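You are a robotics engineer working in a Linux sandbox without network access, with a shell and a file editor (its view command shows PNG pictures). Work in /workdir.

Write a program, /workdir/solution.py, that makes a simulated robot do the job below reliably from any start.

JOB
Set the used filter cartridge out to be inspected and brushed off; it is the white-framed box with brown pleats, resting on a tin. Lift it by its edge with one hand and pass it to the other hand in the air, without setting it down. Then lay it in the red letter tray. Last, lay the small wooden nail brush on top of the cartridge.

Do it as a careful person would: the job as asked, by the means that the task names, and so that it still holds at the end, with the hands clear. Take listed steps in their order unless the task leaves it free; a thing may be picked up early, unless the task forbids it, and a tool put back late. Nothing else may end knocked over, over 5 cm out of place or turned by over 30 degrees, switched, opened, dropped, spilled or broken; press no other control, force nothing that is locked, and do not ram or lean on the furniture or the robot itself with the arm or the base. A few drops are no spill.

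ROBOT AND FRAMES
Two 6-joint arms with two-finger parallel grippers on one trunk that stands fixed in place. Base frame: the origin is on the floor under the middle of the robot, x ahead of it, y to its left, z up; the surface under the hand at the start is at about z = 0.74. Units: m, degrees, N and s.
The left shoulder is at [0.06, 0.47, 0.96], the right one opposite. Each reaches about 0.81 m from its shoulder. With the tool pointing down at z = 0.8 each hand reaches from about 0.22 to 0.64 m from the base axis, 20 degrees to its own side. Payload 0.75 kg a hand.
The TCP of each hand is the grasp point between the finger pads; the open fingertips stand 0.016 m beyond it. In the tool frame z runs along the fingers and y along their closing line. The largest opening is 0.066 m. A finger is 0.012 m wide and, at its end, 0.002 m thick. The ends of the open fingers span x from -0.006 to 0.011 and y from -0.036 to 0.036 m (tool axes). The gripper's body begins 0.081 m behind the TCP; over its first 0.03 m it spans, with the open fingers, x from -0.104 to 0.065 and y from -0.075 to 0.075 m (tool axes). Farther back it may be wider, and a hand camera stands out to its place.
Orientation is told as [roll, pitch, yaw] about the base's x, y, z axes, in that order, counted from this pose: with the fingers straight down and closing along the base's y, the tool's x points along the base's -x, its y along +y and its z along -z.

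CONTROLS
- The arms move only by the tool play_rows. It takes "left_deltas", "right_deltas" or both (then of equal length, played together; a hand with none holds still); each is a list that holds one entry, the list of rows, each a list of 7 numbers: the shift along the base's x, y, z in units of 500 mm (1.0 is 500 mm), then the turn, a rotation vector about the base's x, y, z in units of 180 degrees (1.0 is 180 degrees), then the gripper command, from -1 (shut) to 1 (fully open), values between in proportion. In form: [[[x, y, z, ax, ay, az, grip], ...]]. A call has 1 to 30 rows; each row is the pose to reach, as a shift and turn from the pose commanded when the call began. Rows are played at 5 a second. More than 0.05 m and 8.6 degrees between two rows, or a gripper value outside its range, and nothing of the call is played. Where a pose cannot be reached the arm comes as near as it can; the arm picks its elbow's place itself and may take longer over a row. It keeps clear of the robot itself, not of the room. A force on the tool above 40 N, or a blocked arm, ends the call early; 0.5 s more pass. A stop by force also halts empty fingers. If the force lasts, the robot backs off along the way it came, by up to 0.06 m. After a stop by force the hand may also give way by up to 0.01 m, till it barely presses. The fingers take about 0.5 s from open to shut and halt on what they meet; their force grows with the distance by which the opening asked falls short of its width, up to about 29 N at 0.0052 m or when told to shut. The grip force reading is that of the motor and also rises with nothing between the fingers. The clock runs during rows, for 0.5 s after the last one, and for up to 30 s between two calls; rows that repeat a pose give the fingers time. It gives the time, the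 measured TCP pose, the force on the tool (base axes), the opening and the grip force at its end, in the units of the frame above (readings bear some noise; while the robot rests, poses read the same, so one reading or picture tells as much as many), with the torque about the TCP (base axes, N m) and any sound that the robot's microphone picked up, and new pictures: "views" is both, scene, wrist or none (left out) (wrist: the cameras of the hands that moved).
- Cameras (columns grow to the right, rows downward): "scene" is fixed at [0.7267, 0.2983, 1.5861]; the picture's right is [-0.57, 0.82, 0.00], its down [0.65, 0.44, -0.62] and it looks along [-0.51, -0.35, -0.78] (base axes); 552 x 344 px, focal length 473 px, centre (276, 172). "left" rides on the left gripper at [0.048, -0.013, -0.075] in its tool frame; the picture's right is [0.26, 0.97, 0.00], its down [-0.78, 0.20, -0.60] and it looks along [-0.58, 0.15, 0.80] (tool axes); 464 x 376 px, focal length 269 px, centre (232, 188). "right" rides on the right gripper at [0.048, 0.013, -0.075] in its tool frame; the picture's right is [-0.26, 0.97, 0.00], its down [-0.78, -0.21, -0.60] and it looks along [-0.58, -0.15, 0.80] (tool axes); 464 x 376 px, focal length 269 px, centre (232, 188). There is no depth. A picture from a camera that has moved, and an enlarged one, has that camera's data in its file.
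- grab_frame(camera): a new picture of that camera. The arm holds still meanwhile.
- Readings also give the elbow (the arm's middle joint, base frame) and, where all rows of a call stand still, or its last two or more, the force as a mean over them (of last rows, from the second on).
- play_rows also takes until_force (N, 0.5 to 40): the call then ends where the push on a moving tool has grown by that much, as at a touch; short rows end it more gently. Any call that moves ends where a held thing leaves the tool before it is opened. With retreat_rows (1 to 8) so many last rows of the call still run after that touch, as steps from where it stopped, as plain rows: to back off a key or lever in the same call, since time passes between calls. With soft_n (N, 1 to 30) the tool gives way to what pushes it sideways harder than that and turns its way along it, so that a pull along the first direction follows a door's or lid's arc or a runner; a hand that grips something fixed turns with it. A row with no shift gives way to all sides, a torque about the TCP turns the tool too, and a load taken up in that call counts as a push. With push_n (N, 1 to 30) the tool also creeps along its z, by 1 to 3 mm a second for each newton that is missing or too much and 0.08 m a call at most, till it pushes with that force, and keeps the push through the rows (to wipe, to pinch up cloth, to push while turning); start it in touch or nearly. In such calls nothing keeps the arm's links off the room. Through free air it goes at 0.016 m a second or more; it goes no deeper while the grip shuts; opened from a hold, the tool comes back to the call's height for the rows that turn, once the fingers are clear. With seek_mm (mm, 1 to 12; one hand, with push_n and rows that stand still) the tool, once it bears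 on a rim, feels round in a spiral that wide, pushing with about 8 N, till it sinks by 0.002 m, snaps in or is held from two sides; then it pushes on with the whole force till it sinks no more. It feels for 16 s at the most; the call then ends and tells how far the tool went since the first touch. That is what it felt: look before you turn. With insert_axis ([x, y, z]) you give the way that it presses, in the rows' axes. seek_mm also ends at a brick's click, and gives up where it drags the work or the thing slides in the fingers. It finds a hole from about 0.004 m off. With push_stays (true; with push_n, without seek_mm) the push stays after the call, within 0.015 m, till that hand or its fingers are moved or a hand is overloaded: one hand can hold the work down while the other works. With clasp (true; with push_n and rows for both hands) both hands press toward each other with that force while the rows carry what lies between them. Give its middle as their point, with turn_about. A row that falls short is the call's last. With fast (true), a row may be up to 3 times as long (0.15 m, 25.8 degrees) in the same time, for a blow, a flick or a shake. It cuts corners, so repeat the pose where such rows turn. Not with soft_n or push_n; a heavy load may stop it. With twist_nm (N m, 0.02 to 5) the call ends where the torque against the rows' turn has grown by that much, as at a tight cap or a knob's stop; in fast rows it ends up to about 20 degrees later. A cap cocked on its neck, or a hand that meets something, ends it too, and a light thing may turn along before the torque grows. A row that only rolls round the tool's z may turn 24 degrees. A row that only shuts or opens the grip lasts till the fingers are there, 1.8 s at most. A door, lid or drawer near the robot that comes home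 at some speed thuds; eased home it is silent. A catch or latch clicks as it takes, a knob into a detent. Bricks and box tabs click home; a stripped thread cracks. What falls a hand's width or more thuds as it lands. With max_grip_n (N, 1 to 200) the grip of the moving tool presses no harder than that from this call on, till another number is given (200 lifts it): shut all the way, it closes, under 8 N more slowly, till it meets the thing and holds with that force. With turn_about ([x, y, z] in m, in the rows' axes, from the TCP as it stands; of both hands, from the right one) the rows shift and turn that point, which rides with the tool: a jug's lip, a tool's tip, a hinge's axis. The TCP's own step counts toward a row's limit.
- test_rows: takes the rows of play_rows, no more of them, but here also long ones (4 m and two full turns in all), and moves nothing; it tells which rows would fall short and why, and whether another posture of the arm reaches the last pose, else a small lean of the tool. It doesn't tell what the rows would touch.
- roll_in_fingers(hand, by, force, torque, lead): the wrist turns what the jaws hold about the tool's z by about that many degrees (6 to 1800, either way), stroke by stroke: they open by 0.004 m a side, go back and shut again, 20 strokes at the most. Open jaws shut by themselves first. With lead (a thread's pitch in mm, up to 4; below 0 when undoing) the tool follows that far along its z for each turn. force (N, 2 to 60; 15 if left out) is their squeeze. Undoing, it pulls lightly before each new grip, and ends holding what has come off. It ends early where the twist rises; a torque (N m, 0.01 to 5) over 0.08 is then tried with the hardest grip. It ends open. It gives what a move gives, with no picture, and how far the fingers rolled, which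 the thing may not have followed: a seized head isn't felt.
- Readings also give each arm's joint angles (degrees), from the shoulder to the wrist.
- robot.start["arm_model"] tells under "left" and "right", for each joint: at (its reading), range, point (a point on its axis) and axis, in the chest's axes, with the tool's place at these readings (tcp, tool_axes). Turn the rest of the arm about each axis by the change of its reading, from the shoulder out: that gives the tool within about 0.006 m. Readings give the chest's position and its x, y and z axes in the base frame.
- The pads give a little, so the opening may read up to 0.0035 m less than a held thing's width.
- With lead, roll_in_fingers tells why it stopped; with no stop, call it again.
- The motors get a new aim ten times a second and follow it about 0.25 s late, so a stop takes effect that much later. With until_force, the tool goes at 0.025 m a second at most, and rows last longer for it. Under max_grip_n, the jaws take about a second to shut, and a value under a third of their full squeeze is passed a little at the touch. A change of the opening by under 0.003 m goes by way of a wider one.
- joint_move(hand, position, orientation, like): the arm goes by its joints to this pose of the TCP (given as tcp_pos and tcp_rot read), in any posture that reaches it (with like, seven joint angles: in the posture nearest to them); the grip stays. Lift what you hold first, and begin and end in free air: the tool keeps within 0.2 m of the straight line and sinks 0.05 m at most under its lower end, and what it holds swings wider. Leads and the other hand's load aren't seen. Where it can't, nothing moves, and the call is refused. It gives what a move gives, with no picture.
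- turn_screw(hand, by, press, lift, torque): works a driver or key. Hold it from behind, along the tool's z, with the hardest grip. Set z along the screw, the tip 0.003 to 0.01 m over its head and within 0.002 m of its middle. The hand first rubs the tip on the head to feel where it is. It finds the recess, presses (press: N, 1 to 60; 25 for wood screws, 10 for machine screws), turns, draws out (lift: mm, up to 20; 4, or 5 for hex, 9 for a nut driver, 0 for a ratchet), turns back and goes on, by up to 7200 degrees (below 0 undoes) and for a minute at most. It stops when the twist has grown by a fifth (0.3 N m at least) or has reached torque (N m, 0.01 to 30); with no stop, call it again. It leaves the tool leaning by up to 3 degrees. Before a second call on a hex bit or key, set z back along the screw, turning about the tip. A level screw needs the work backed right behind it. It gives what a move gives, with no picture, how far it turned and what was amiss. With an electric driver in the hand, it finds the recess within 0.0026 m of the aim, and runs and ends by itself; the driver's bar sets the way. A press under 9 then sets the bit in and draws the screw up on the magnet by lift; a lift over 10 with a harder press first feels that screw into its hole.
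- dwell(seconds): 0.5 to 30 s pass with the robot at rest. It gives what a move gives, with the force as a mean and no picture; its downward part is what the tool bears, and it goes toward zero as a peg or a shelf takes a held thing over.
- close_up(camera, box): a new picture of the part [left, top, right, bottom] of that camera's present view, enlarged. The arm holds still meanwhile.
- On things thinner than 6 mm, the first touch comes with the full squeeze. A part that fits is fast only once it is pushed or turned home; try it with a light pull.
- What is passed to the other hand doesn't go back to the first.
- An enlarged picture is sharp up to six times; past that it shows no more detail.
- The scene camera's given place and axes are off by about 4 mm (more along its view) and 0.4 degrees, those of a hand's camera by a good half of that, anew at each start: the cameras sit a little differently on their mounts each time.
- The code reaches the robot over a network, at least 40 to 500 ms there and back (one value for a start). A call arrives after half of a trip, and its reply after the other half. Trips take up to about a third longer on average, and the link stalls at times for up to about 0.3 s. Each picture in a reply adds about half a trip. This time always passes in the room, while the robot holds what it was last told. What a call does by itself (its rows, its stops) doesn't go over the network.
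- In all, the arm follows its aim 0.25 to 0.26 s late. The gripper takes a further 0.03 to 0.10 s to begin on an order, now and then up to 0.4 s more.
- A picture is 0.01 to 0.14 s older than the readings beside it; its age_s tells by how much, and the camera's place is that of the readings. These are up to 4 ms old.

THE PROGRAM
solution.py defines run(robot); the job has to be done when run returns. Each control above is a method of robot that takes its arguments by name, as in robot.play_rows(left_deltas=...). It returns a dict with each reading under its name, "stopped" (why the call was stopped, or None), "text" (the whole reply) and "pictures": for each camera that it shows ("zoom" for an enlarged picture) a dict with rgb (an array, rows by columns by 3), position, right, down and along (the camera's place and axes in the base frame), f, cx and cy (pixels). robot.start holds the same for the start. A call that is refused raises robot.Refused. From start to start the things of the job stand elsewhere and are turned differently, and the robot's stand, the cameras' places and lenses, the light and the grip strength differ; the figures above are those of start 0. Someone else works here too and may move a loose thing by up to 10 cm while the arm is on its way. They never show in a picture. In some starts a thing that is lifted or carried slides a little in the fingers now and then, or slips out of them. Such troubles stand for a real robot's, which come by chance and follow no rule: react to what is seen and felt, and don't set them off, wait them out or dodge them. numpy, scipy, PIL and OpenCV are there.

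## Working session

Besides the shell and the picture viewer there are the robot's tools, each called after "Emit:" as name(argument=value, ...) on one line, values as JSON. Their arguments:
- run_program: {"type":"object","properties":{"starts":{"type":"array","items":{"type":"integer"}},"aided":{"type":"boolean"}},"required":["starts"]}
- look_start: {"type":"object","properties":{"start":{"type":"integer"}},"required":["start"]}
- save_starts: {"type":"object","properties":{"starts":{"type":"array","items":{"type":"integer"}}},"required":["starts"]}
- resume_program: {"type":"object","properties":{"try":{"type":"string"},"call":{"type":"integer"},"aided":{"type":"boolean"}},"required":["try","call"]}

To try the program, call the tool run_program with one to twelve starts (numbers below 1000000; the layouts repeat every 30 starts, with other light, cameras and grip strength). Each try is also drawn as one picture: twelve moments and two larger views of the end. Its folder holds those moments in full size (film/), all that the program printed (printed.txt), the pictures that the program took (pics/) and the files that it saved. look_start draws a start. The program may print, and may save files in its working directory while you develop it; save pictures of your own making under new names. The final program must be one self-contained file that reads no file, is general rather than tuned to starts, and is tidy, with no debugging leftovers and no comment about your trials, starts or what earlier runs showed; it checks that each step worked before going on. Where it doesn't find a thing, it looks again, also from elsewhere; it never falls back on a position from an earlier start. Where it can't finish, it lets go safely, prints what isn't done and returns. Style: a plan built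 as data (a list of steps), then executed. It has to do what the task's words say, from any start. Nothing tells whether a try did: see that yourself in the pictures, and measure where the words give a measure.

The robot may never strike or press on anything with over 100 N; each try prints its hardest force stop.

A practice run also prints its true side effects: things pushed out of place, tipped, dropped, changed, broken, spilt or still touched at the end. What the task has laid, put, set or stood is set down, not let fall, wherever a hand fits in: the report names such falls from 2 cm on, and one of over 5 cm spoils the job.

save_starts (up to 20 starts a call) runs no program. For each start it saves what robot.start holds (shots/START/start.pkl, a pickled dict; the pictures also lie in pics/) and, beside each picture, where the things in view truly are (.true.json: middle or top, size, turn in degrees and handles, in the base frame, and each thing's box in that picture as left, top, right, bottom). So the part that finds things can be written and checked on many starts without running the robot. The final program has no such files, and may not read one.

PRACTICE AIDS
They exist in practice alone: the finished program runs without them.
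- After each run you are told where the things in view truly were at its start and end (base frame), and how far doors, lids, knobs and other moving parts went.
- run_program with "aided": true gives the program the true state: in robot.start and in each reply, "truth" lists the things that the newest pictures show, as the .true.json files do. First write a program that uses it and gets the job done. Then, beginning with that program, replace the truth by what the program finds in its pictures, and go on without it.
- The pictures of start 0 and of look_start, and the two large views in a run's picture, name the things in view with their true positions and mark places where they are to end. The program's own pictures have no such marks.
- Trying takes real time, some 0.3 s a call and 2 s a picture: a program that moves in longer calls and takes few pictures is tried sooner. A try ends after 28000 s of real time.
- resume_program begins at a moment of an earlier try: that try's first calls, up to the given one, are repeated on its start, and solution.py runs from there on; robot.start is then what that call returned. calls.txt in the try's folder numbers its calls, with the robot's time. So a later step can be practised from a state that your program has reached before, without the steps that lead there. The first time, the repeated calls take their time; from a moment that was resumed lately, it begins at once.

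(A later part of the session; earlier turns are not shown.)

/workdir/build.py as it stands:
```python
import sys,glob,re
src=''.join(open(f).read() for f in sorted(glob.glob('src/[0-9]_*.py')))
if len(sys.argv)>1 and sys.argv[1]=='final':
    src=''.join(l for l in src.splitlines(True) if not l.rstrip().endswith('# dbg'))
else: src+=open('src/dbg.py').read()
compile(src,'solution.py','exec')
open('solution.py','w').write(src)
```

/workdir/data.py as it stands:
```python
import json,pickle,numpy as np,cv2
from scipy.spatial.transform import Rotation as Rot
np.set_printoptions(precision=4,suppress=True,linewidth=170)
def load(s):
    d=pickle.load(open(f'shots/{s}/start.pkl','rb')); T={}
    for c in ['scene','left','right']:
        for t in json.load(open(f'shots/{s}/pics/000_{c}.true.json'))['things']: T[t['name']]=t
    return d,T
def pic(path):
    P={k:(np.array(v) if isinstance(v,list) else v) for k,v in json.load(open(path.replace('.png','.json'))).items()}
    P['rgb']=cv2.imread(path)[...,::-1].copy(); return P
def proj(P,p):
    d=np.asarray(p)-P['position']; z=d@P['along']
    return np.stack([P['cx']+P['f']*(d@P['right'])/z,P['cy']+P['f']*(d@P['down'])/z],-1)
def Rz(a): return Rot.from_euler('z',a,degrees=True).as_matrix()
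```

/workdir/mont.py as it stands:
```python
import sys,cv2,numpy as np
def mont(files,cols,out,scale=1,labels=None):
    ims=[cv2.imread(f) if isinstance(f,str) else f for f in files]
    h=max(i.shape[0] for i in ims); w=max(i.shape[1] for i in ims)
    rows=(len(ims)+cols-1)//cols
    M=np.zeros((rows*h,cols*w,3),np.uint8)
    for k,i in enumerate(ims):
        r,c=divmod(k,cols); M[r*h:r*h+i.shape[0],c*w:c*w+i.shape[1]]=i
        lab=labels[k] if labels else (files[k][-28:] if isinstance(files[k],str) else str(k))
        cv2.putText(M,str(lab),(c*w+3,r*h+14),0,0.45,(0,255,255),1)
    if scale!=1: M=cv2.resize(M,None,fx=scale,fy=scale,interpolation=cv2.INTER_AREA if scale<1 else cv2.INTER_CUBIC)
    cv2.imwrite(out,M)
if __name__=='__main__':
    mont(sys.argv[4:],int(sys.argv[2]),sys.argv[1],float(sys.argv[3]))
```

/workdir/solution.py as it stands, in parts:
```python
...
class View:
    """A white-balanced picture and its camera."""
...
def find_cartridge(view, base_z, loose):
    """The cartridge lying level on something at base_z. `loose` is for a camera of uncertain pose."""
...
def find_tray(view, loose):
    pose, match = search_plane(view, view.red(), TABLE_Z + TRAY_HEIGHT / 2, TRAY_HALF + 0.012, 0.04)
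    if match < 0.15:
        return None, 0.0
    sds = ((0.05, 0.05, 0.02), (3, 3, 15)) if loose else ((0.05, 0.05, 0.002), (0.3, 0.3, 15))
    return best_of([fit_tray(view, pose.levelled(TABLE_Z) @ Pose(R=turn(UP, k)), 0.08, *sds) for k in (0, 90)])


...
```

Emit:
run_program(starts=[50,51,52,53,54,55,56,57,58,59], aided=false)

```text
start 50: the program ran to its end; ended at 131 s after 78 calls; force stops 0; side effects: none; picture: runs/030_start50/film.png
truly, at the start (base frame, m): used filter cassette middle [0.42, 0.15, 0.87], turned -90.0 degrees; offcut tray top [0.46, -0.15, 0.744], turned -90.0 degrees; nail brush middle [0.357, -0.367, 0.757], turned -96.0 degrees; letter tray middle [0.46, -0.15, 0.772], turned -90.0 degrees; metal card middle [0.619, 0.041, 0.743], turned -90.0 degrees; metal card middle [0.618, 0.04, 0.74], turned -90.0 degrees
truly, at the end (base frame, m): used filter cassette middle [0.455, -0.115, 0.764], turned -90.0 degrees; offcut tray top [0.46, -0.149, 0.744], turned -90.0 degrees; nail brush middle [0.45, -0.106, 0.801], turned -139.0 degrees; lid middle [0.42, 0.15, 0.828], turned -90.0 degrees; key ring tin middle [0.42, 0.15, 0.78], turned -90.0 degrees; letter tray middle [0.46, -0.149, 0.772], turned -90.0 degrees
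truly, parts that move: amber laser shield slides from 0 (shut) to 165 (open) mm: 165 at the start, 165 to 165 on the way, 165 at the end
Done.

start 51: the program ran to its end; ended at 123 s after 89 calls; force stops 0; side effects: none; picture: runs/030_start51/film.png
truly, at the start (base frame, m): used filter cassette middle [0.37, 0.15, 0.87], turned -90.0 degrees; offcut tray top [0.384, -0.135, 0.744], turned -4.0 degrees; nail brush middle [0.449, -0.406, 0.757], turned 34.0 degrees; grey spacer middle [0.538, 0.084, 0.748], turned -90.0 degrees; letter tray middle [0.384, -0.135, 0.772], turned -4.0 degrees; metal card middle [0.569, 0.041, 0.743], turned -90.0 degrees; grey spacer middle [0.597, 0.084, 0.748], turned -90.0 degrees; amber laser shield middle [0.772, -0.275, 1.06], slid to 0.165 (shut 0.0, open 0.165)
truly, at the end (base frame, m): used filter cassette middle [0.399, -0.098, 0.764], turned 174.0 degrees; offcut tray top [0.384, -0.135, 0.744], turned -4.0 degrees; nail brush middle [0.406, -0.098, 0.801], turned 45.0 degrees; lid middle [0.37, 0.15, 0.828], turned -90.0 degrees; key ring tin middle [0.37, 0.15, 0.78], turned -90.0 degrees; letter tray middle [0.384, -0.135, 0.772], turned -4.0 degrees; grey spacer middle [0.538, 0.084, 0.748], turned -90.0 degrees
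truly, parts that move: amber laser shield slides from 0 (shut) to 165 (open) mm: 165 at the start, 165 to 165 on the way, 165 at the end
Done.

start 52: the program ran to its end; ended at 157 s after 85 calls; force stops 0; side effects: none; picture: runs/030_start52/film.png
truly, at the start (base frame, m): used filter cassette middle [0.42, 0.15, 0.87], turned -90.0 degrees; offcut tray top [0.46, -0.15, 0.744], turned -90.0 degrees; nail brush middle [0.326, -0.327, 0.757], turned -3.0 degrees; key ring tin middle [0.42, 0.15, 0.78], turned -90.0 degrees; letter tray middle [0.46, -0.15, 0.772], turned -90.0 degrees
truly, at the end (base frame, m): used filter cassette middle [0.467, -0.125, 0.764], turned -91.0 degrees; offcut tray top [0.46, -0.157, 0.744], turned -91.0 degrees; nail brush middle [0.468, -0.134, 0.801], turned 40.0 degrees; lid middle [0.42, 0.149, 0.828], turned -90.0 degrees; key ring tin middle [0.42, 0.149, 0.78], turned -90.0 degrees; letter tray middle [0.46, -0.157, 0.772], turned -91.0 degrees
truly, parts that move: amber laser shield slides from 0 (shut) to 165 (open) mm: 165 at the start, 165 to 165 on the way, 165 at the end
Done.

start 53: the program ran to its end; ended at 123 s after 76 calls; force stops 0; side effects: none; picture: runs/030_start53/film.png
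truly, at the start (base frame, m): used filter cassette middle [0.42, 0.1, 0.87], turned -90.0 degrees; offcut tray top [0.46, -0.2, 0.744], turned -90.0 degrees; nail brush middle [0.393, -0.434, 0.757], turned 133.0 degrees; key ring tin middle [0.42, 0.1, 0.78], turned -90.0 degrees; letter tray middle [0.46, -0.2, 0.772], turned -90.0 degrees; grey spacer middle [0.588, 0.034, 0.748], turned -90.0 degrees
truly, at the end (base frame, m): used filter cassette middle [0.459, -0.165, 0.764], turned -90.0 degrees; offcut tray top [0.46, -0.199, 0.744], turned -90.0 degrees; nail brush middle [0.454, -0.146, 0.801], turned -145.0 degrees; lid middle [0.42, 0.1, 0.828], turned -90.0 degrees; key ring tin middle [0.42, 0.1, 0.78], turned -90.0 degrees; letter tray middle [0.46, -0.199, 0.772], turned -90.0 degrees
truly, parts that move: amber laser shield slides from 0 (shut) to 165 (open) mm: 165 at the start, 165 to 165 on the way, 165 at the end
Done.

start 54: the program ran to its end; ended at 112 s after 81 calls; force stops 0; side effects: none; picture: runs/030_start54/film.png
truly, at the start (base frame, m): used filter cassette middle [0.37, 0.15, 0.87], turned -90.0 degrees; offcut tray top [0.41, -0.15, 0.744], turned -90.0 degrees; nail brush middle [0.466, -0.404, 0.757], turned 146.0 degrees; key ring tin middle [0.37, 0.15, 0.78], turned -90.0 degrees; grey spacer middle [0.538, 0.084, 0.748], turned -90.0 degrees; letter tray middle [0.41, -0.15, 0.772], turned -90.0 degrees; metal card middle [0.569, 0.041, 0.743], turned -90.0 degrees; grey spacer middle [0.597, 0.084, 0.748], turned -90.0 degrees
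truly, at the end (base frame, m): used filter cassette middle [0.409, -0.115, 0.764], turned -90.0 degrees; offcut tray top [0.41, -0.149, 0.744], turned -90.0 degrees; nail brush middle [0.406, -0.118, 0.801], turned -132.0 degrees; lid middle [0.37, 0.15, 0.828], turned -90.0 degrees; key ring tin middle [0.37, 0.15, 0.78], turned -90.0 degrees; letter tray middle [0.41, -0.149, 0.772], turned -90.0 degrees; grey spacer middle [0.538, 0.084, 0.748], turned -90.0 degrees
truly, parts that move: amber laser shield slides from 0 (shut) to 165 (open) mm: 165 at the start, 165 to 165 on the way, 165 at the end
Done.

start 55: the program ran to its end; ended at 118 s after 87 calls; force stops 0; side effects: none; picture: runs/030_start55/film.png
truly, at the start (base frame, m): used filter cassette middle [0.42, 0.15, 0.87], turned -90.0 degrees; offcut tray top [0.46, -0.15, 0.744], turned -90.0 degrees; nail brush middle [0.351, -0.36, 0.757], turned 3.0 degrees; key ring tin middle [0.42, 0.15, 0.78], turned -90.0 degrees; letter tray middle [0.46, -0.15, 0.772], turned -90.0 degrees; grey spacer middle [0.588, 0.084, 0.748], turned -90.0 degrees; metal card middle [0.619, 0.041, 0.743], turned -90.0 degrees; grey spacer middle [0.647, 0.083, 0.748], turned -90.0 degrees
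truly, at the end (base frame, m): used filter cassette middle [0.459, -0.115, 0.764], turned -90.0 degrees; offcut tray top [0.46, -0.149, 0.744], turned -90.0 degrees; nail brush middle [0.458, -0.099, 0.801], turned 39.0 degrees; lid middle [0.42, 0.15, 0.828], turned -90.0 degrees; key ring tin middle [0.42, 0.15, 0.78], turned -90.0 degrees; letter tray middle [0.46, -0.149, 0.772], turned -90.0 degrees
truly, parts that move: amber laser shield slides from 0 (shut) to 165 (open) mm: 165 at the start, 165 to 165 on the way, 165 at the end
Done.

start 56: the program ran to its end; ended at 123 s after 82 calls; force stops 0; side effects: none; picture: runs/030_start56/film.png
truly, at the start (base frame, m): used filter cassette middle [0.42, 0.1, 0.87], turned -90.0 degrees; offcut tray top [0.46, -0.2, 0.744], turned -90.0 degrees; nail brush middle [0.471, -0.419, 0.757], turned 106.0 degrees; key ring tin middle [0.42, 0.1, 0.78], turned -90.0 degrees; grey spacer middle [0.588, 0.034, 0.748], turned -90.0 degrees; letter tray middle [0.46, -0.2, 0.772], turned -90.0 degrees; metal card middle [0.619, -0.009, 0.743], turned -90.0 degrees
truly, at the end (base frame, m): used filter cassette middle [0.455, -0.164, 0.764], turned -90.0 degrees; offcut tray top [0.46, -0.199, 0.744], turned -90.0 degrees; nail brush middle [0.46, -0.167, 0.801], turned -139.0 degrees; lid middle [0.42, 0.099, 0.828], turned -90.0 degrees; key ring tin middle [0.42, 0.099, 0.78], turned -90.0 degrees; letter tray middle [0.46, -0.199, 0.772], turned -90.0 degrees
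truly, parts that move: amber laser shield slides from 0 (shut) to 165 (open) mm: 165 at the start, 165 to 165 on the way, 165 at the end
Done.

start 57: the program ran to its end; ended at 146 s after 93 calls; force stops 0; side effects: none; picture: runs/030_start57/film.png
truly, at the start (base frame, m): used filter cassette middle [0.37, 0.15, 0.87], turned -90.0 degrees; offcut tray top [0.41, -0.15, 0.744], turned -90.0 degrees; nail brush middle [0.433, -0.409, 0.757], turned 110.0 degrees; lid middle [0.37, 0.15, 0.828], turned -90.0 degrees; key ring tin middle [0.37, 0.15, 0.78], turned -90.0 degrees; letter tray middle [0.41, -0.15, 0.772], turned -90.0 degrees; grey spacer middle [0.538, 0.084, 0.748], turned -90.0 degrees; metal card middle [0.569, 0.041, 0.743], turned -90.0 degrees; metal card middle [0.568, 0.04, 0.74], turned -90.0 degrees; grey spacer middle [0.597, 0.084, 0.748], turned -90.0 degrees
truly, at the end (base frame, m): used filter cassette middle [0.408, -0.113, 0.764], turned -90.0 degrees; offcut tray top [0.41, -0.147, 0.744], turned -90.0 degrees; nail brush middle [0.41, -0.117, 0.801], turned -133.0 degrees; lid middle [0.37, 0.149, 0.828], turned -90.0 degrees; key ring tin middle [0.37, 0.149, 0.78], turned -90.0 degrees; letter tray middle [0.41, -0.147, 0.772], turned -90.0 degrees; grey spacer middle [0.538, 0.084, 0.748], turned -90.0 degrees
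truly, parts that move: amber laser shield slides from 0 (shut) to 165 (open) mm: 165 at the start, 165 to 165 on the way, 165 at the end
Done.

start 58: the program ran to its end; ended at 17 s after 13 calls; force stops 4, the hardest at 40 N; side effects: none; picture: runs/030_start58/film.png
truly, at the start (base frame, m): used filter cassette middle [0.52, 0.3, 0.87], turned -90.0 degrees; offcut tray top [0.48, 0.054, 0.744], turned -173.0 degrees; nail brush middle [0.465, -0.262, 0.757], turned -140.0 degrees; lid middle [0.52, 0.3, 0.828], turned -90.0 degrees; letter tray middle [0.48, 0.054, 0.772], turned -173.0 degrees; key ring tin middle [0.52, 0.3, 0.78], turned -90.0 degrees
truly, at the end (base frame, m): used filter cassette middle [0.52, 0.3, 0.87], turned -90.0 degrees; offcut tray top [0.48, 0.054, 0.744], turned -173.0 degrees; nail brush middle [0.465, -0.262, 0.757], turned -140.0 degrees; lid middle [0.52, 0.3, 0.828], turned -90.0 degrees; key ring tin middle [0.52, 0.3, 0.78], turned -90.0 degrees; letter tray middle [0.48, 0.054, 0.772], turned -173.0 degrees
Stopped: the left hand could not take the cartridge by its edge. Not done: lift the cartridge by its edge with the left hand; pass the cartridge to the right hand; stand the cartridge on its far edge in the tray; ease its near edge down; check that it lies in the tray; lay the brush on the cartridge.

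start 59: the program ran to its end; ended at 143 s after 74 calls; force stops 0; side effects: none; picture: runs/030_start59/film.png
truly, at the start (base frame, m): used filter cassette middle [0.37, 0.15, 0.87], turned -90.0 degrees; offcut tray top [0.41, -0.15, 0.744], turned -90.0 degrees; nail brush middle [0.454, -0.404, 0.757], turned -85.0 degrees; grey spacer middle [0.538, 0.084, 0.748], turned -90.0 degrees; letter tray middle [0.41, -0.15, 0.772], turned -90.0 degrees; metal card middle [0.569, 0.041, 0.743], turned -90.0 degrees; grey spacer middle [0.597, 0.084, 0.748], turned -90.0 degrees; amber laser shield middle [0.772, -0.275, 1.06], slid to 0.165 (shut 0.0, open 0.165)
truly, at the end (base frame, m): used filter cassette middle [0.404, -0.115, 0.764], turned -90.0 degrees; offcut tray top [0.41, -0.149, 0.744], turned -90.0 degrees; nail brush middle [0.403, -0.113, 0.801], turned -134.0 degrees; lid middle [0.37, 0.148, 0.828], turned -90.0 degrees; key ring tin middle [0.37, 0.148, 0.78], turned -90.0 degrees; letter tray middle [0.41, -0.149, 0.772], turned -90.0 degrees; grey spacer middle [0.538, 0.084, 0.748], turned -90.0 degrees
truly, parts that move: amber laser shield slides from 0 (shut) to 165 (open) mm: 165 at the start, 165 to 165 on the way, 165 at the end
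Done.
```

View /workdir/runs/030_start58/film.png

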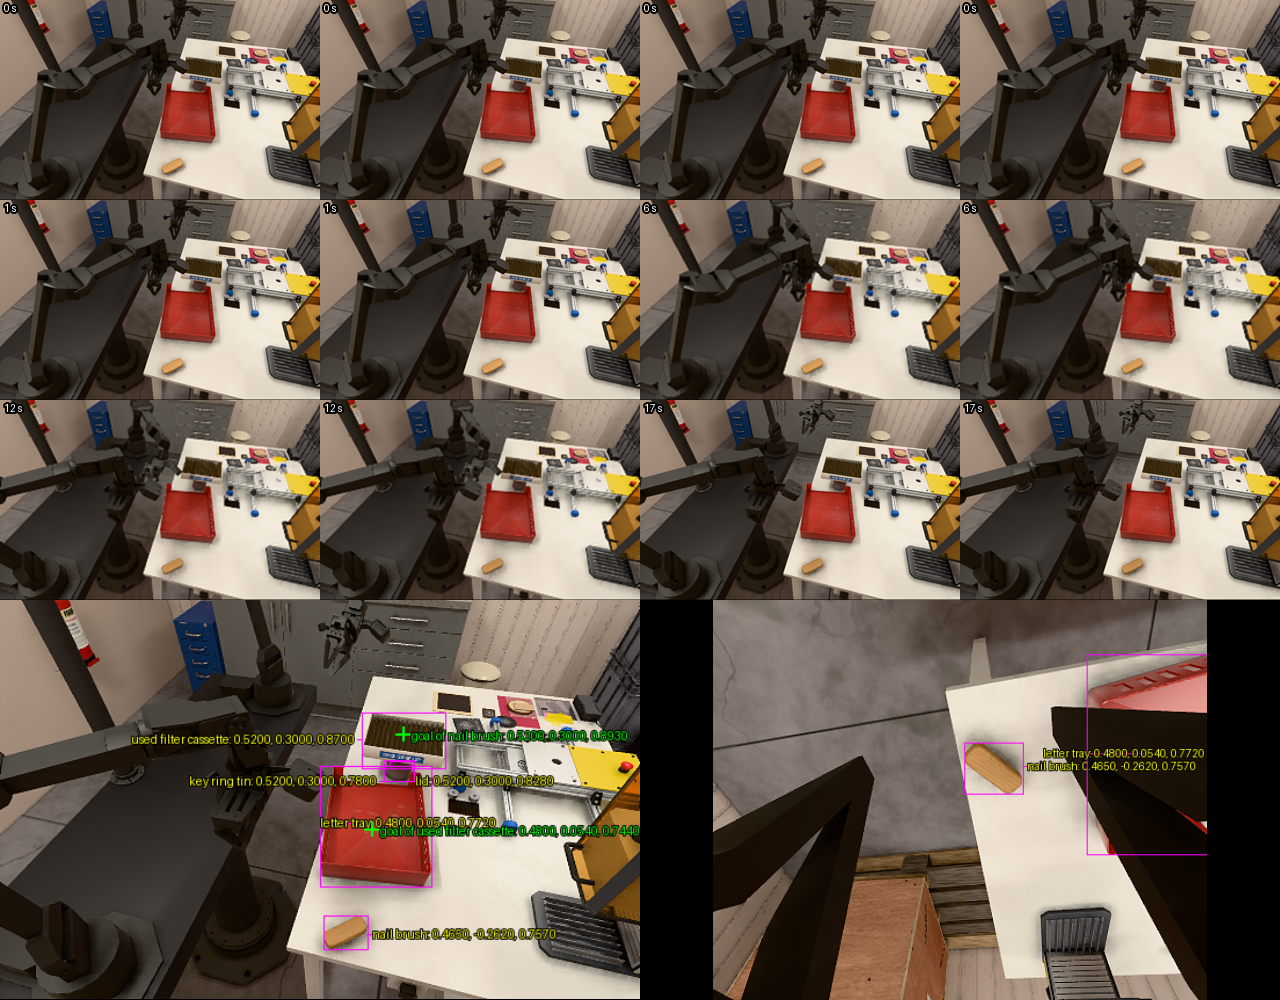

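```bash
cd /workdir && cat runs/030_start58/calls.txt; ls runs/030_start58/pics; python3 build.py; head -30 runs/014_start28/log.txt 2>/dev/null | cut -c1-200;  head -12 runs/014_start28/printed.txt | cut -c1-200
```

```text
1 0.1 s grab_frame
2 0.9 s grab_frame
3 4.6 s play_rows
4 4.7 s grab_frame
5 6.3 s play_rows
6 6.4 s grab_frame
7 8.0 s play_rows
8 8.1 s grab_frame
9 9.6 s play_rows
10 9.7 s grab_frame
11 12.0 s play_rows
12 13.5 s play_rows
13 16.5 s play_rows
000_left.json
000_left.png
000_right.json
000_right.png
000_scene.json
000_scene.png
001_scene.json
001_scene.png
002_scene.json
002_scene.png
004_left.json
004_left.png
007_left.json
007_left.png
009_left.json
009_left.png
011_left.json
011_left.png
  1   0.0 find tray p [0.473 0.054 0.74 ] yaw -82 tilt 0 share 0.67 err [-7. -0.  0.] 
  2   0.0 find cartridge p [0.513 0.298 0.869] yaw 0 tilt 0 share 0.82 err [-7. -2. -1.] 
  4   5.2 look p [0.519 0.291 0.878] yaw -2 tilt 2 share 0.99 err [-1. -9.  8.] 
  7   9.0 line up l m0.76 d [-6.9  0.   1.5] [1.1 0.  0.9] tcp [-73.9   4.3  45.5]
  7   9.0 lean 0.54 l m0.76 d [ 0.   0.5 -0. ] [0.5 0.7 1.4] tcp [-74.3   6.   44.6]
  9  12.8 slide -0.025 l m0.72 d [0.  0.  0.4] [-0. -0. -0.] tcp [-43.3  -1.6   0.4]
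 11  15.1 slide 0.010 l m0.74 d [-0.8 -0.  -1.3] [-0. -0. -0.] tcp [-4.8  0.9 -0.8]
 13  16.9 slide 0.038 l m0.53 d [ 0.2 -0.  -0.8] [-0.7  0.  -0.7] tcp [21.8  0.5 -0.7]
 15  18.7 shut l [0.524 0.362 0.872] [-90.5, -3.5, 0.8] o 0.0403 g 22.0 | cart [0.521, 0.299, 0.87] y-90.0 t3 z[0.845, 0.895] [0.48, 0.054, 0.772]
 17  20.9 lifted l [0.527 0.362 0.975] [-89.9, -2.5, 0.7] o 0.0398 g 20.9 | cart [0.525, 0.299, 0.971] y-90.0 t1 z[0.949, 0.993] [0.48, 0.054, 0.772]
 21  29.1 offered l [0.316 0.042 0.991] [-89.5, 0.2, -44.9] o 0.0398 g 20.6 | cart [0.268, -0.005, 0.988] y-135.0 t3 z[0.961, 1.014] [0.48, 0.054, 0.772]
 22  29.1 look p [ 0.267 -0.013  0.969] yaw -46 tilt 7 share 0.70 err [ -1.  -8. -19.] 
```

Emit:
run_program(starts=[58], aided=true)

```text
start 58: the program ran to its end; ended at 292 s after 209 calls; force stops 0; side effects: dust brush on the floor; dust brush was dropped, not set down; picture: runs/031_start58/film.png
truly, at the start (base frame, m): used filter cassette middle [0.52, 0.3, 0.87], turned -90.0 degrees; offcut tray top [0.48, 0.054, 0.744], turned -173.0 degrees; nail brush middle [0.465, -0.262, 0.757], turned -140.0 degrees; lid middle [0.52, 0.3, 0.828], turned -90.0 degrees; letter tray middle [0.48, 0.054, 0.772], turned -173.0 degrees; key ring tin middle [0.52, 0.3, 0.78], turned -90.0 degrees
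truly, at the end (base frame, m): used filter cassette middle [0.472, 0.108, 0.764], turned -171.0 degrees; offcut tray top [0.48, 0.054, 0.744], turned -173.0 degrees; nail brush middle [0.425, -0.322, 0.017], turned 65.0 degrees; lid middle [0.52, 0.3, 0.828], turned -90.0 degrees; key ring tin middle [0.52, 0.3, 0.78], turned -90.0 degrees; letter tray middle [0.48, 0.054, 0.772], turned -173.0 degrees
truly, parts that move: amber laser shield slides from 0 (shut) to 165 (open) mm: 165 at the start, 165 to 165 on the way, 165 at the end
Stopped: the brush could not be laid on the cartridge. Not done: lay the brush on the cartridge.
```

```bash
cd /workdir && P=runs/030_start58/pics; python3 mont.py m.png 4 0.9 $P/000_scene.png $P/000_left.png $P/000_right.png $P/004_left.png $P/007_left.png $P/009_left.png $P/011_left.png runs/030_start58/film/$(ls runs/030_start58/film | sed -n 7p); cat $P/000_left.json $P/000_right.json $P/004_left.json $P/007_left.json $P/009_left.json; echo; cut -c1-215 runs/031_start58/log.txt | sed -n '1,8p;42,75p'
```

```text
{"position": [0.3113, 0.2588, 1.1588], "right": [-0.2551, 0.9668, 0.0089], "down": [0.7818, 0.2008, 0.5903], "along": [0.5691, 0.1575, -0.8071], "f": 269.3, "cx": 232.0, "cy": 188.0, "age_s": 0.033}{"position": [0.2999, -0.05, 1.0881], "right": [0.2552, 0.9668, -0.0125], "down": [0.7807, -0.1984, 0.5925], "along": [0.5704, -0.161, -0.8054], "f": 269.3, "cx": 232.0, "cy": 188.0, "age_s": 0.029}{"position": [0.2588, 0.0114, 1.0845], "right": [-0.1247, 0.8143, -0.5668], "down": [0.9077, 0.3244, 0.2662], "along": [0.4006, -0.4813, -0.7796], "f": 269.3, "cx": 232.0, "cy": 188.0, "age_s": 0.044}{"position": [0.271, -0.0058, 1.0735], "right": [-0.1562, 0.7897, -0.5933], "down": [0.9025, 0.3582, 0.2391], "along": [0.4013, -0.4982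, -0.7686], "f": 269.3, "cx": 232.0, "cy": 188.0, "age_s": 0.028}{"position": [0.2766, -0.0187, 1.065], "right": [-0.1823, 0.7751, -0.6049], "down": [0.9004, 0.3787, 0.2139], "along": [0.3949, -0.5057, -0.7671], "f": 269.3, "cx": 232.0, "cy": 188.0, "age_s": 0.041}
  1   0.0 find tray p [0.484 0.064 0.741] yaw -83 tilt 0 share 0.83 err [ 4. 10.  1.] 
  2   0.0 find cartridge p [ 0.289 -0.341  0.871] yaw -90 tilt 0 share 0.43 err [-231. -641.    1.] 
  4   3.9 find cartridge p [0.546 0.302 0.861] yaw -3 tilt 1 share 0.57 err [26.  2. -9.] 
  6   8.2 look p [0.515 0.296 0.88 ] yaw -2 tilt 1 share 0.99 err [-5. -4. 10.] 
  8  10.8 line up l m0.55 d [ 5.4  0.  -2.1] [1.7 0.  2. ] tcp [-86.1   2.   49.2]
  8  10.8 lean 0.65 l m0.55 d [-0.   5.7  0. ] [ 0.4 -0.4  0.9] tcp [-85.8  -2.1  49.9]
 10  13.5 slide -0.025 l m0.56 d [-10.2   0.    3.8] [-0.   0.  -0.1] tcp [-30.7  -0.9  -3.5]
 12  15.1 slide -0.025 l m0.75 d [-1.1 -0.  -0.1] [-0. -0. -0.] tcp [-39.1   2.3  -1.6]
 68  89.1 levelled [0.4872 0.0924 0.7565]
 69  89.1 find brush p [ 0.469 -0.257  0.757] yaw 40 tilt 0 share 1.00 err [4. 5. 0.] 
 72  94.9 brush 0.09 p [ 0.461 -0.261  0.755] yaw 38 tilt 1 share 0.76 err [-4.  1. -2.] in tool [15.  1. 96.]
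 74  96.9 brush 0.04 p [ 0.46  -0.262  0.755] yaw 38 tilt 1 share 0.88 err [-5.  0. -2.] in tool [ 6. -0. 53.]
 77 100.2 brush 0.00 p [ 0.459 -0.262  0.755] yaw 38 tilt 1 share 0.68 err [-6.  0. -2.] in tool [ 7. -0. 10.]
 79 104.6 TEXT right ['stopped in row 8 (right hand): the held thing left the tool; the commanded pose is now the measured one']
 80 104.6 brush up r [ 0.459 -0.26   0.86 ] [0.3, -30.3, 37.7] o 0.0 g 25.6 | brus [0.468, -0.267, 0.757] y-137.0 t0 z[0.74, 0.774] [0.48, 0.054, 0.772]
 82 109.1 FORCE right [-14.9, -23.7, -7.9]
 83 109.1 survey p [0.486 0.099 0.76 ] yaw -85 tilt 1 share 0.85 err [14. -9. -4.] 
 83 109.1 on top none | brus [0.468, -0.267, 0.757] y-137.0 t0 z[0.74, 0.774]
 83 109.1 levelled [0.4863 0.0932 0.7571]
 85 112.4 find brush p [ 0.466 -0.292  0.757] yaw 37 tilt 0 share 1.00 err [ -2. -25.   0.] 
 88 117.4 brush 0.09 p [ 0.464 -0.268  0.754] yaw 40 tilt 2 share 0.89 err [-4. -1. -3.] in tool [ -5.  19. 108.]
 90 119.7 brush 0.04 p [ 0.463 -0.267  0.755] yaw 40 tilt 1 share 0.84 err [-5.  0. -2.] in tool [ 7.  1. 54.]
 93 123.1 brush 0.00 p [ 0.462 -0.267  0.755] yaw 40 tilt 1 share 0.64 err [-6.  0. -2.] in tool [ 5.  1. 10.]
 96 128.0 brush up r [ 0.459 -0.268  0.864] [0.3, -29.6, 40.2] o 0.0365 g 0.0 | brus [0.461, -0.275, 0.766] y-119.0 t18 z[0.739, 0.794] [0.48, 0.054, 0.772]
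 97 128.0 still p [0.469 0.038 0.74 ] yaw -85 tilt 0 share 0.81 err [-11. -16.   0.] 
 98 129.3 TEXT right ['stopped in row 1 (right hand): the held thing left the tool; the commanded pose is now the measured one']
100 133.5 FORCE right [-13.7, -23.6, -9.2]
101 133.5 survey p [0.487 0.099 0.76 ] yaw -85 tilt 1 share 0.86 err [15. -9. -4.] 
101 133.5 on top none | brus [0.449, -0.281, 0.757] y-109.0 t0 z[0.74, 0.774]
101 133.5 levelled [0.4853 0.0936 0.7569]
102 133.5 find brush p [ 0.454 -0.276  0.757] yaw 72 tilt 0 share 1.00 err [5. 5. 0.] 
105 139.5 brush 0.09 p [ 0.445 -0.281  0.753] yaw 68 tilt 3 share 0.72 err [-4.  0. -4.] in tool [ 14.   6. 101.]
107 141.7 brush 0.04 p [ 0.445 -0.283  0.754] yaw 68 tilt 1 share 0.86 err [-4. -2. -3.] in tool [ 8. -0. 53.]
110 144.7 brush 0.00 p [ 0.444 -0.282  0.755] yaw 67 tilt 1 share 0.70 err [-5. -1. -2.] in tool [ 7.  2. 10.]
112 149.3 TEXT right ['heard: thud', 'stopped in row 8 (right hand): the held thing left the tool; the commanded pose is now the measured one']
113 149.3 brush up r [ 0.443 -0.282  0.865] [0.6, -29.8, 68.3] o 0.0 g 23.2 | brus [0.424, -0.322, 0.02] y72.0 t174 z[0.0, 0.041] [0.48, 0.054, 0.772]
115 153.8 FORCE right [-14.2, -23.4, -9.3]
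116 153.8 survey p [0.487 0.099 0.76 ] yaw -85 tilt 1 share 0.86 err [15. -9. -4.] 
116 153.8 on top none | brus [0.425, -0.322, 0.017] y65.0 t180 z[0.0, 0.034]
116 153.8 levelled [0.4858 0.0935 0.757 ]
118 157.1 find brush p [ 0.565 -0.412  0.757] yaw 90 tilt 0 share 0.43 err [140. -90. 740.] 
120 159.9 find brush none | brus [0.425, -0.322, 0.017] y65.0 t180 z[0.0, 0.034]
```

View /workdir/m.png

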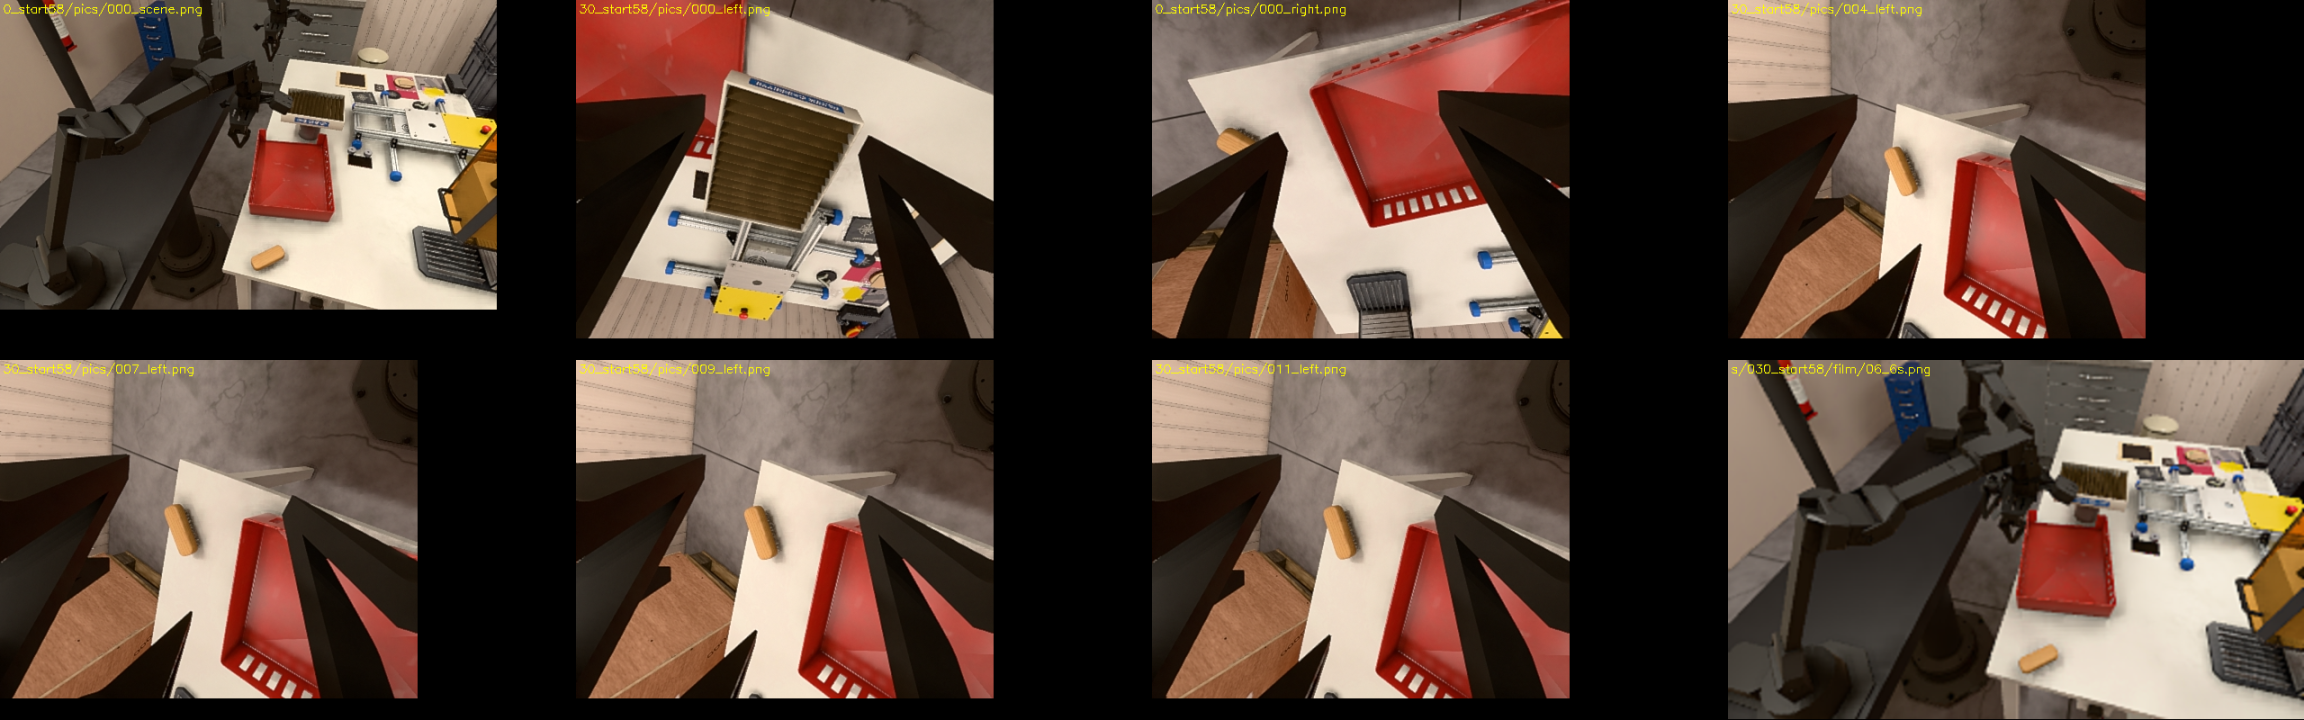

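Emit:
save_starts(starts=[58,88,118,148,178,208,238,268,298,328,60,90,120,150,51,81,111,141,45,75])

```text
shots/58: start.pkl, pics/000_scene.true.json, pics/000_right.true.json, pics/000_left.true.json
shots/88: start.pkl, pics/000_scene.true.json, pics/000_right.true.json, pics/000_left.true.json
shots/118: start.pkl, pics/000_scene.true.json, pics/000_right.true.json, pics/000_left.true.json
shots/148: start.pkl, pics/000_scene.true.json, pics/000_right.true.json, pics/000_left.true.json
shots/178: start.pkl, pics/000_scene.true.json, pics/000_right.true.json, pics/000_left.true.json
shots/208: start.pkl, pics/000_scene.true.json, pics/000_right.true.json, pics/000_left.true.json
shots/238: start.pkl, pics/000_scene.true.json, pics/000_right.true.json, pics/000_left.true.json
shots/268: start.pkl, pics/000_scene.true.json, pics/000_right.true.json, pics/000_left.true.json
shots/298: start.pkl, pics/000_scene.true.json, pics/000_right.true.json, pics/000_left.true.json
shots/328: start.pkl, pics/000_scene.true.json, pics/000_right.true.json, pics/000_left.true.json
shots/60: start.pkl, pics/000_scene.true.json, pics/000_right.true.json, pics/000_left.true.json
shots/90: start.pkl, pics/000_scene.true.json, pics/000_right.true.json, pics/000_left.true.json
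shots/120: start.pkl, pics/000_scene.true.json, pics/000_right.true.json, pics/000_left.true.json
shots/150: start.pkl, pics/000_scene.true.json, pics/000_right.true.json, pics/000_left.true.json
shots/51: start.pkl, pics/000_scene.true.json, pics/000_right.true.json, pics/000_left.true.json
shots/81: start.pkl, pics/000_scene.true.json, pics/000_right.true.json, pics/000_left.true.json
shots/111: start.pkl, pics/000_scene.true.json, pics/000_right.true.json, pics/000_left.true.json
shots/141: start.pkl, pics/000_scene.true.json, pics/000_right.true.json, pics/000_left.true.json
shots/45: start.pkl, pics/000_scene.true.json, pics/000_right.true.json, pics/000_left.true.json
shots/75: start.pkl, pics/000_scene.true.json, pics/000_right.true.json, pics/000_left.true.json
```

```bash
cd /workdir && cat t5.py; ls shots | wc -l
```

```text
from data import *
import time
from mont import mont
exec(open('solution.py').read())
for s in range(40):
    d,T=load(s); V=View(d['pictures']['scene']); t0=time.time()
    c,q=find_cartridge(V,.85,False); t,r=find_tray(V,False); b,u=find_brush(V,.74,False,lambda p:1); B=T['nail brush']
    V2=View(d['pictures']['right'],'right'); b2,u2=find_brush(V2,.74,True,lambda p:1)
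    f=lambda b,u: '%s %4.0f %.2f'%(((b.p-B['centre'])*1000).round(),wrapped(b.yaw()-B['yaw'],180),u) if b else 'none'
    print(s,'%.2f %.2f'%(q,r),f(b,u),'|',f(b2,u2),'%.1f'%(time.time()-t0))
60
```

Emit:
save_starts(starts=[61,62,63,64,65,66,67,68,69,70,71,72,73,74,76,77,78,79,80,82])

```text
shots/61: start.pkl, pics/000_scene.true.json, pics/000_right.true.json, pics/000_left.true.json
shots/62: start.pkl, pics/000_scene.true.json, pics/000_right.true.json, pics/000_left.true.json
shots/63: start.pkl, pics/000_scene.true.json, pics/000_right.true.json, pics/000_left.true.json
shots/64: start.pkl, pics/000_scene.true.json, pics/000_right.true.json, pics/000_left.true.json
shots/65: start.pkl, pics/000_scene.true.json, pics/000_right.true.json, pics/000_left.true.json
shots/66: start.pkl, pics/000_scene.true.json, pics/000_right.true.json, pics/000_left.true.json
shots/67: start.pkl, pics/000_scene.true.json, pics/000_right.true.json, pics/000_left.true.json
shots/68: start.pkl, pics/000_scene.true.json, pics/000_right.true.json, pics/000_left.true.json
shots/69: start.pkl, pics/000_scene.true.json, pics/000_right.true.json, pics/000_left.true.json
shots/70: start.pkl, pics/000_scene.true.json, pics/000_right.true.json, pics/000_left.true.json
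shots/71: start.pkl, pics/000_scene.true.json, pics/000_right.true.json, pics/000_left.true.json
shots/72: start.pkl, pics/000_scene.true.json, pics/000_right.true.json, pics/000_left.true.json
shots/73: start.pkl, pics/000_scene.true.json, pics/000_right.true.json, pics/000_left.true.json
shots/74: start.pkl, pics/000_scene.true.json, pics/000_right.true.json, pics/000_left.true.json
shots/76: start.pkl, pics/000_scene.true.json, pics/000_right.true.json, pics/000_left.true.json
shots/77: start.pkl, pics/000_scene.true.json, pics/000_right.true.json, pics/000_left.true.json
shots/78: start.pkl, pics/000_scene.true.json, pics/000_right.true.json, pics/000_left.true.json
shots/79: start.pkl, pics/000_scene.true.json, pics/000_right.true.json, pics/000_left.true.json
shots/80: start.pkl, pics/000_scene.true.json, pics/000_right.true.json, pics/000_left.true.json
shots/82: start.pkl, pics/000_scene.true.json, pics/000_right.true.json, pics/000_left.true.json
```

Emit:
save_starts(starts=[83,84,85,86,87,89,91,92,93,94,95,96,97,98,99,100,101,102,103,104])

```text
shots/83: start.pkl, pics/000_scene.true.json, pics/000_right.true.json, pics/000_left.true.json
shots/84: start.pkl, pics/000_scene.true.json, pics/000_right.true.json, pics/000_left.true.json
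shots/85: start.pkl, pics/000_scene.true.json, pics/000_right.true.json, pics/000_left.true.json
shots/86: start.pkl, pics/000_scene.true.json, pics/000_right.true.json, pics/000_left.true.json
shots/87: start.pkl, pics/000_scene.true.json, pics/000_right.true.json, pics/000_left.true.json
shots/89: start.pkl, pics/000_scene.true.json, pics/000_right.true.json, pics/000_left.true.json
shots/91: start.pkl, pics/000_scene.true.json, pics/000_right.true.json, pics/000_left.true.json
shots/92: start.pkl, pics/000_scene.true.json, pics/000_right.true.json, pics/000_left.true.json
shots/93: start.pkl, pics/000_scene.true.json, pics/000_right.true.json, pics/000_left.true.json
shots/94: start.pkl, pics/000_scene.true.json, pics/000_right.true.json, pics/000_left.true.json
shots/95: start.pkl, pics/000_scene.true.json, pics/000_right.true.json, pics/000_left.true.json
shots/96: start.pkl, pics/000_scene.true.json, pics/000_right.true.json, pics/000_left.true.json
shots/97: start.pkl, pics/000_scene.true.json, pics/000_right.true.json, pics/000_left.true.json
shots/98: start.pkl, pics/000_scene.true.json, pics/000_right.true.json, pics/000_left.true.json
shots/99: start.pkl, pics/000_scene.true.json, pics/000_right.true.json, pics/000_left.true.json
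shots/100: start.pkl, pics/000_scene.true.json, pics/000_right.true.json, pics/000_left.true.json
shots/101: start.pkl, pics/000_scene.true.json, pics/000_right.true.json, pics/000_left.true.json
shots/102: start.pkl, pics/000_scene.true.json, pics/000_right.true.json, pics/000_left.true.json
shots/103: start.pkl, pics/000_scene.true.json, pics/000_right.true.json, pics/000_left.true.json
shots/104: start.pkl, pics/000_scene.true.json, pics/000_right.true.json, pics/000_left.true.json
```

```bash
cd /workdir && cat data.py; cat > t20.py <<'E'
from data import *
import time, os, sys
exec(open('solution.py').read())
bad=[];S=[]
for s in sorted(map(int,os.listdir('shots'))):
    d,T=load(s); V=View(d['pictures']['scene'])
    c,q=find_cartridge(V,.85,False); t,r=find_tray(V,False)
    C=T['used filter cassette']['centre']; R=T['letter tray']['centre']
    ec=np.linalg.norm((c.p-C)[:2]) if c else 9; et=np.linalg.norm((t.p-R)[:2]) if t else 9
    S.append((q,r,ec,et))
    if q<0.65 or r<0.6 or ec>0.025 or et>0.025: print(s,s%30,'cam',np.round(d['pictures']['scene']['position'],2),'cart %.2f e%.3f tray %.2f e%.3f'%(q,ec,r,et), 'R',np.round(d['right_tcp_pos'],2),'L',np.round(d['left_tcp_pos'],2))
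print(len(S), np.percentile(S,[0,5,25,50,100],axis=0).round(3))
E
python3 build.py final; python3 t20.py
```

```text
import json,pickle,numpy as np,cv2
from scipy.spatial.transform import Rotation as Rot
np.set_printoptions(precision=4,suppress=True,linewidth=170)
def load(s):
    d=pickle.load(open(f'shots/{s}/start.pkl','rb')); T={}
    for c in ['scene','left','right']:
        for t in json.load(open(f'shots/{s}/pics/000_{c}.true.json'))['things']: T[t['name']]=t
    return d,T
def pic(path):
    P={k:(np.array(v) if isinstance(v,list) else v) for k,v in json.load(open(path.replace('.png','.json'))).items()}
    P['rgb']=cv2.imread(path)[...,::-1].copy(); return P
def proj(P,p):
    d=np.asarray(p)-P['position']; z=d@P['along']
    return np.stack([P['cx']+P['f']*(d@P['right'])/z,P['cy']+P['f']*(d@P['down'])/z],-1)
def Rz(a): return Rot.from_euler('z',a,degrees=True).as_matrix()
2 2 cam [ 0.77 -0.6   1.44] cart 0.62 e0.009 tray 0.90 e0.011 R [ 0.37 -0.19  1.01] L [0.32 0.14 1.05]
4 4 cam [0.61 0.47 1.55] cart 0.59 e0.002 tray 0.84 e0.005 R [ 0.37 -0.19  1.01] L [0.33 0.13 1.05]
8 8 cam [0.23 0.4  1.62] cart 0.57 e0.011 tray 0.73 e0.009 R [ 0.33 -0.26  1.12] L [0.34 0.11 1.01]
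11 11 cam [0.81 0.37 1.46] cart 0.89 e0.006 tray 0.54 e0.004 R [ 0.31 -0.17  1.12] L [0.35 0.07 1.03]
16 16 cam [ 0.6  -0.78  1.38] cart 0.63 e0.011 tray 0.81 e0.006 R [ 0.3  -0.18  1.09] L [0.29 0.05 1.08]
19 19 cam [ 0.58 -0.75  1.42] cart 0.57 e0.016 tray 0.83 e0.007 R [ 0.33 -0.26  1.12] L [0.28 0.06 1.05]
20 20 cam [0.71 0.31 1.6 ] cart 0.57 e0.007 tray 0.72 e0.004 R [ 0.31 -0.16  1.04] L [0.35 0.07 1.01]
26 26 cam [0.55 0.37 1.63] cart 0.61 e0.010 tray 0.86 e0.008 R [ 0.35 -0.23  1.06] L [0.29 0.02 1.04]
31 1 cam [ 0.84 -0.6   1.35] cart 0.00 e9.000 tray 0.68 e0.006 R [ 0.32 -0.16  1.09] L [0.33 0.13 1.06]
32 2 cam [0.56 0.54 1.52] cart 0.59 e0.008 tray 0.62 e0.009 R [ 0.33 -0.14  1.01] L [0.31 0.16 1.06]
34 4 cam [0.67 0.38 1.6 ] cart 0.57 e0.002 tray 0.83 e0.005 R [ 0.36 -0.22  1.01] L [0.34 0.09 1.04]
38 8 cam [0.71 0.51 1.37] cart 0.54 e0.011 tray 0.33 e0.015 R [ 0.28 -0.22  1.14] L [0.35 0.05 1.01]
51 21 cam [ 0.92 -0.53  1.42] cart 0.39 e0.072 tray 0.84 e0.001 R [ 0.35 -0.23  1.06] L [0.35 0.07 1.01]
65 5 cam [0.81 0.4  1.38] cart 0.85 e0.003 tray 0.48 e0.008 R [ 0.38 -0.39  1.1 ] L [0.35 0.06 1.01]
69 9 cam [0.84 0.14 1.61] cart 0.73 e0.006 tray 0.48 e0.010 R [ 0.29 -0.21  1.14] L [0.27 0.09 1.08]
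72 12 cam [ 0.96 -0.22  1.48] cart 0.95 e0.006 tray 0.42 e0.005 R [ 0.29 -0.21  1.12] L [0.28 0.06 1.05]
75 15 cam [ 0.72 -0.59  1.56] cart 0.63 e0.006 tray 0.66 e0.009 R [ 0.4  -0.29  1.06] L [0.33 0.12 1.04]
77 17 cam [0.62 0.39 1.61] cart 0.56 e0.011 tray 0.81 e0.009 R [ 0.31 -0.17  1.1 ] L [0.27 0.11 1.06]
78 18 cam [0.68 0.28 1.63] cart 0.62 e0.013 tray 0.66 e0.017 R [ 0.29 -0.21  1.14] L [0.28 0.06 1.09]
88 28 cam [0.75 0.46 1.61] cart 0.54 e0.004 tray 0.58 e0.004 R [ 0.34 -0.1   1.04] L [0.31 0.17 1.09]
90 0 cam [0.68 0.27 1.63] cart 0.60 e0.007 tray 0.70 e0.010 R [ 0.33 -0.13  1.01] L [0.32 0.16 1.07]
93 3 cam [ 0.79 -0.63  1.4 ] cart 0.75 e0.007 tray 0.59 e0.003 R [ 0.4  -0.31  1.04] L [0.28 0.07 1.06]
94 4 cam [0.65 0.34 1.63] cart 0.58 e0.008 tray 0.80 e0.008 R [ 0.31 -0.16  1.1 ] L [0.28 0.07 1.05]
141 21 cam [0.43 0.56 1.5 ] cart 0.66 e0.009 tray 0.54 e0.010 R [ 0.34 -0.24  1.09] L [0.27 0.1  1.08]
148 28 cam [0.72 0.47 1.63] cart 0.56 e0.008 tray 0.53 e0.010 R [ 0.35 -0.07  1.03] L [0.4  0.27 1.07]
150 0 cam [ 0.25 -1.05  1.62] cart 0.17 e0.023 tray 0.84 e0.006 R [ 0.37 -0.19  1.04] L [0.32 0.16 1.1 ]
178 28 cam [0.74 0.43 1.64] cart 0.56 e0.004 tray 0.56 e0.004 R [ 0.28 -0.06  1.05] L [0.35 0.23 1.06]
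328 28 cam [ 1.04 -0.35  1.39] cart 0.41 e0.049 tray 0.47 e0.006 R [ 0.35 -0.06  1.01] L [0.35 0.29 1.04]
100 [[0.    0.332 0.001 0.   ]
 [0.544 0.523 0.002 0.002]
 [0.714 0.674 0.005 0.005]
 [0.838 0.764 0.007 0.007]
 [0.983 0.998 9.    0.02 ]]
```

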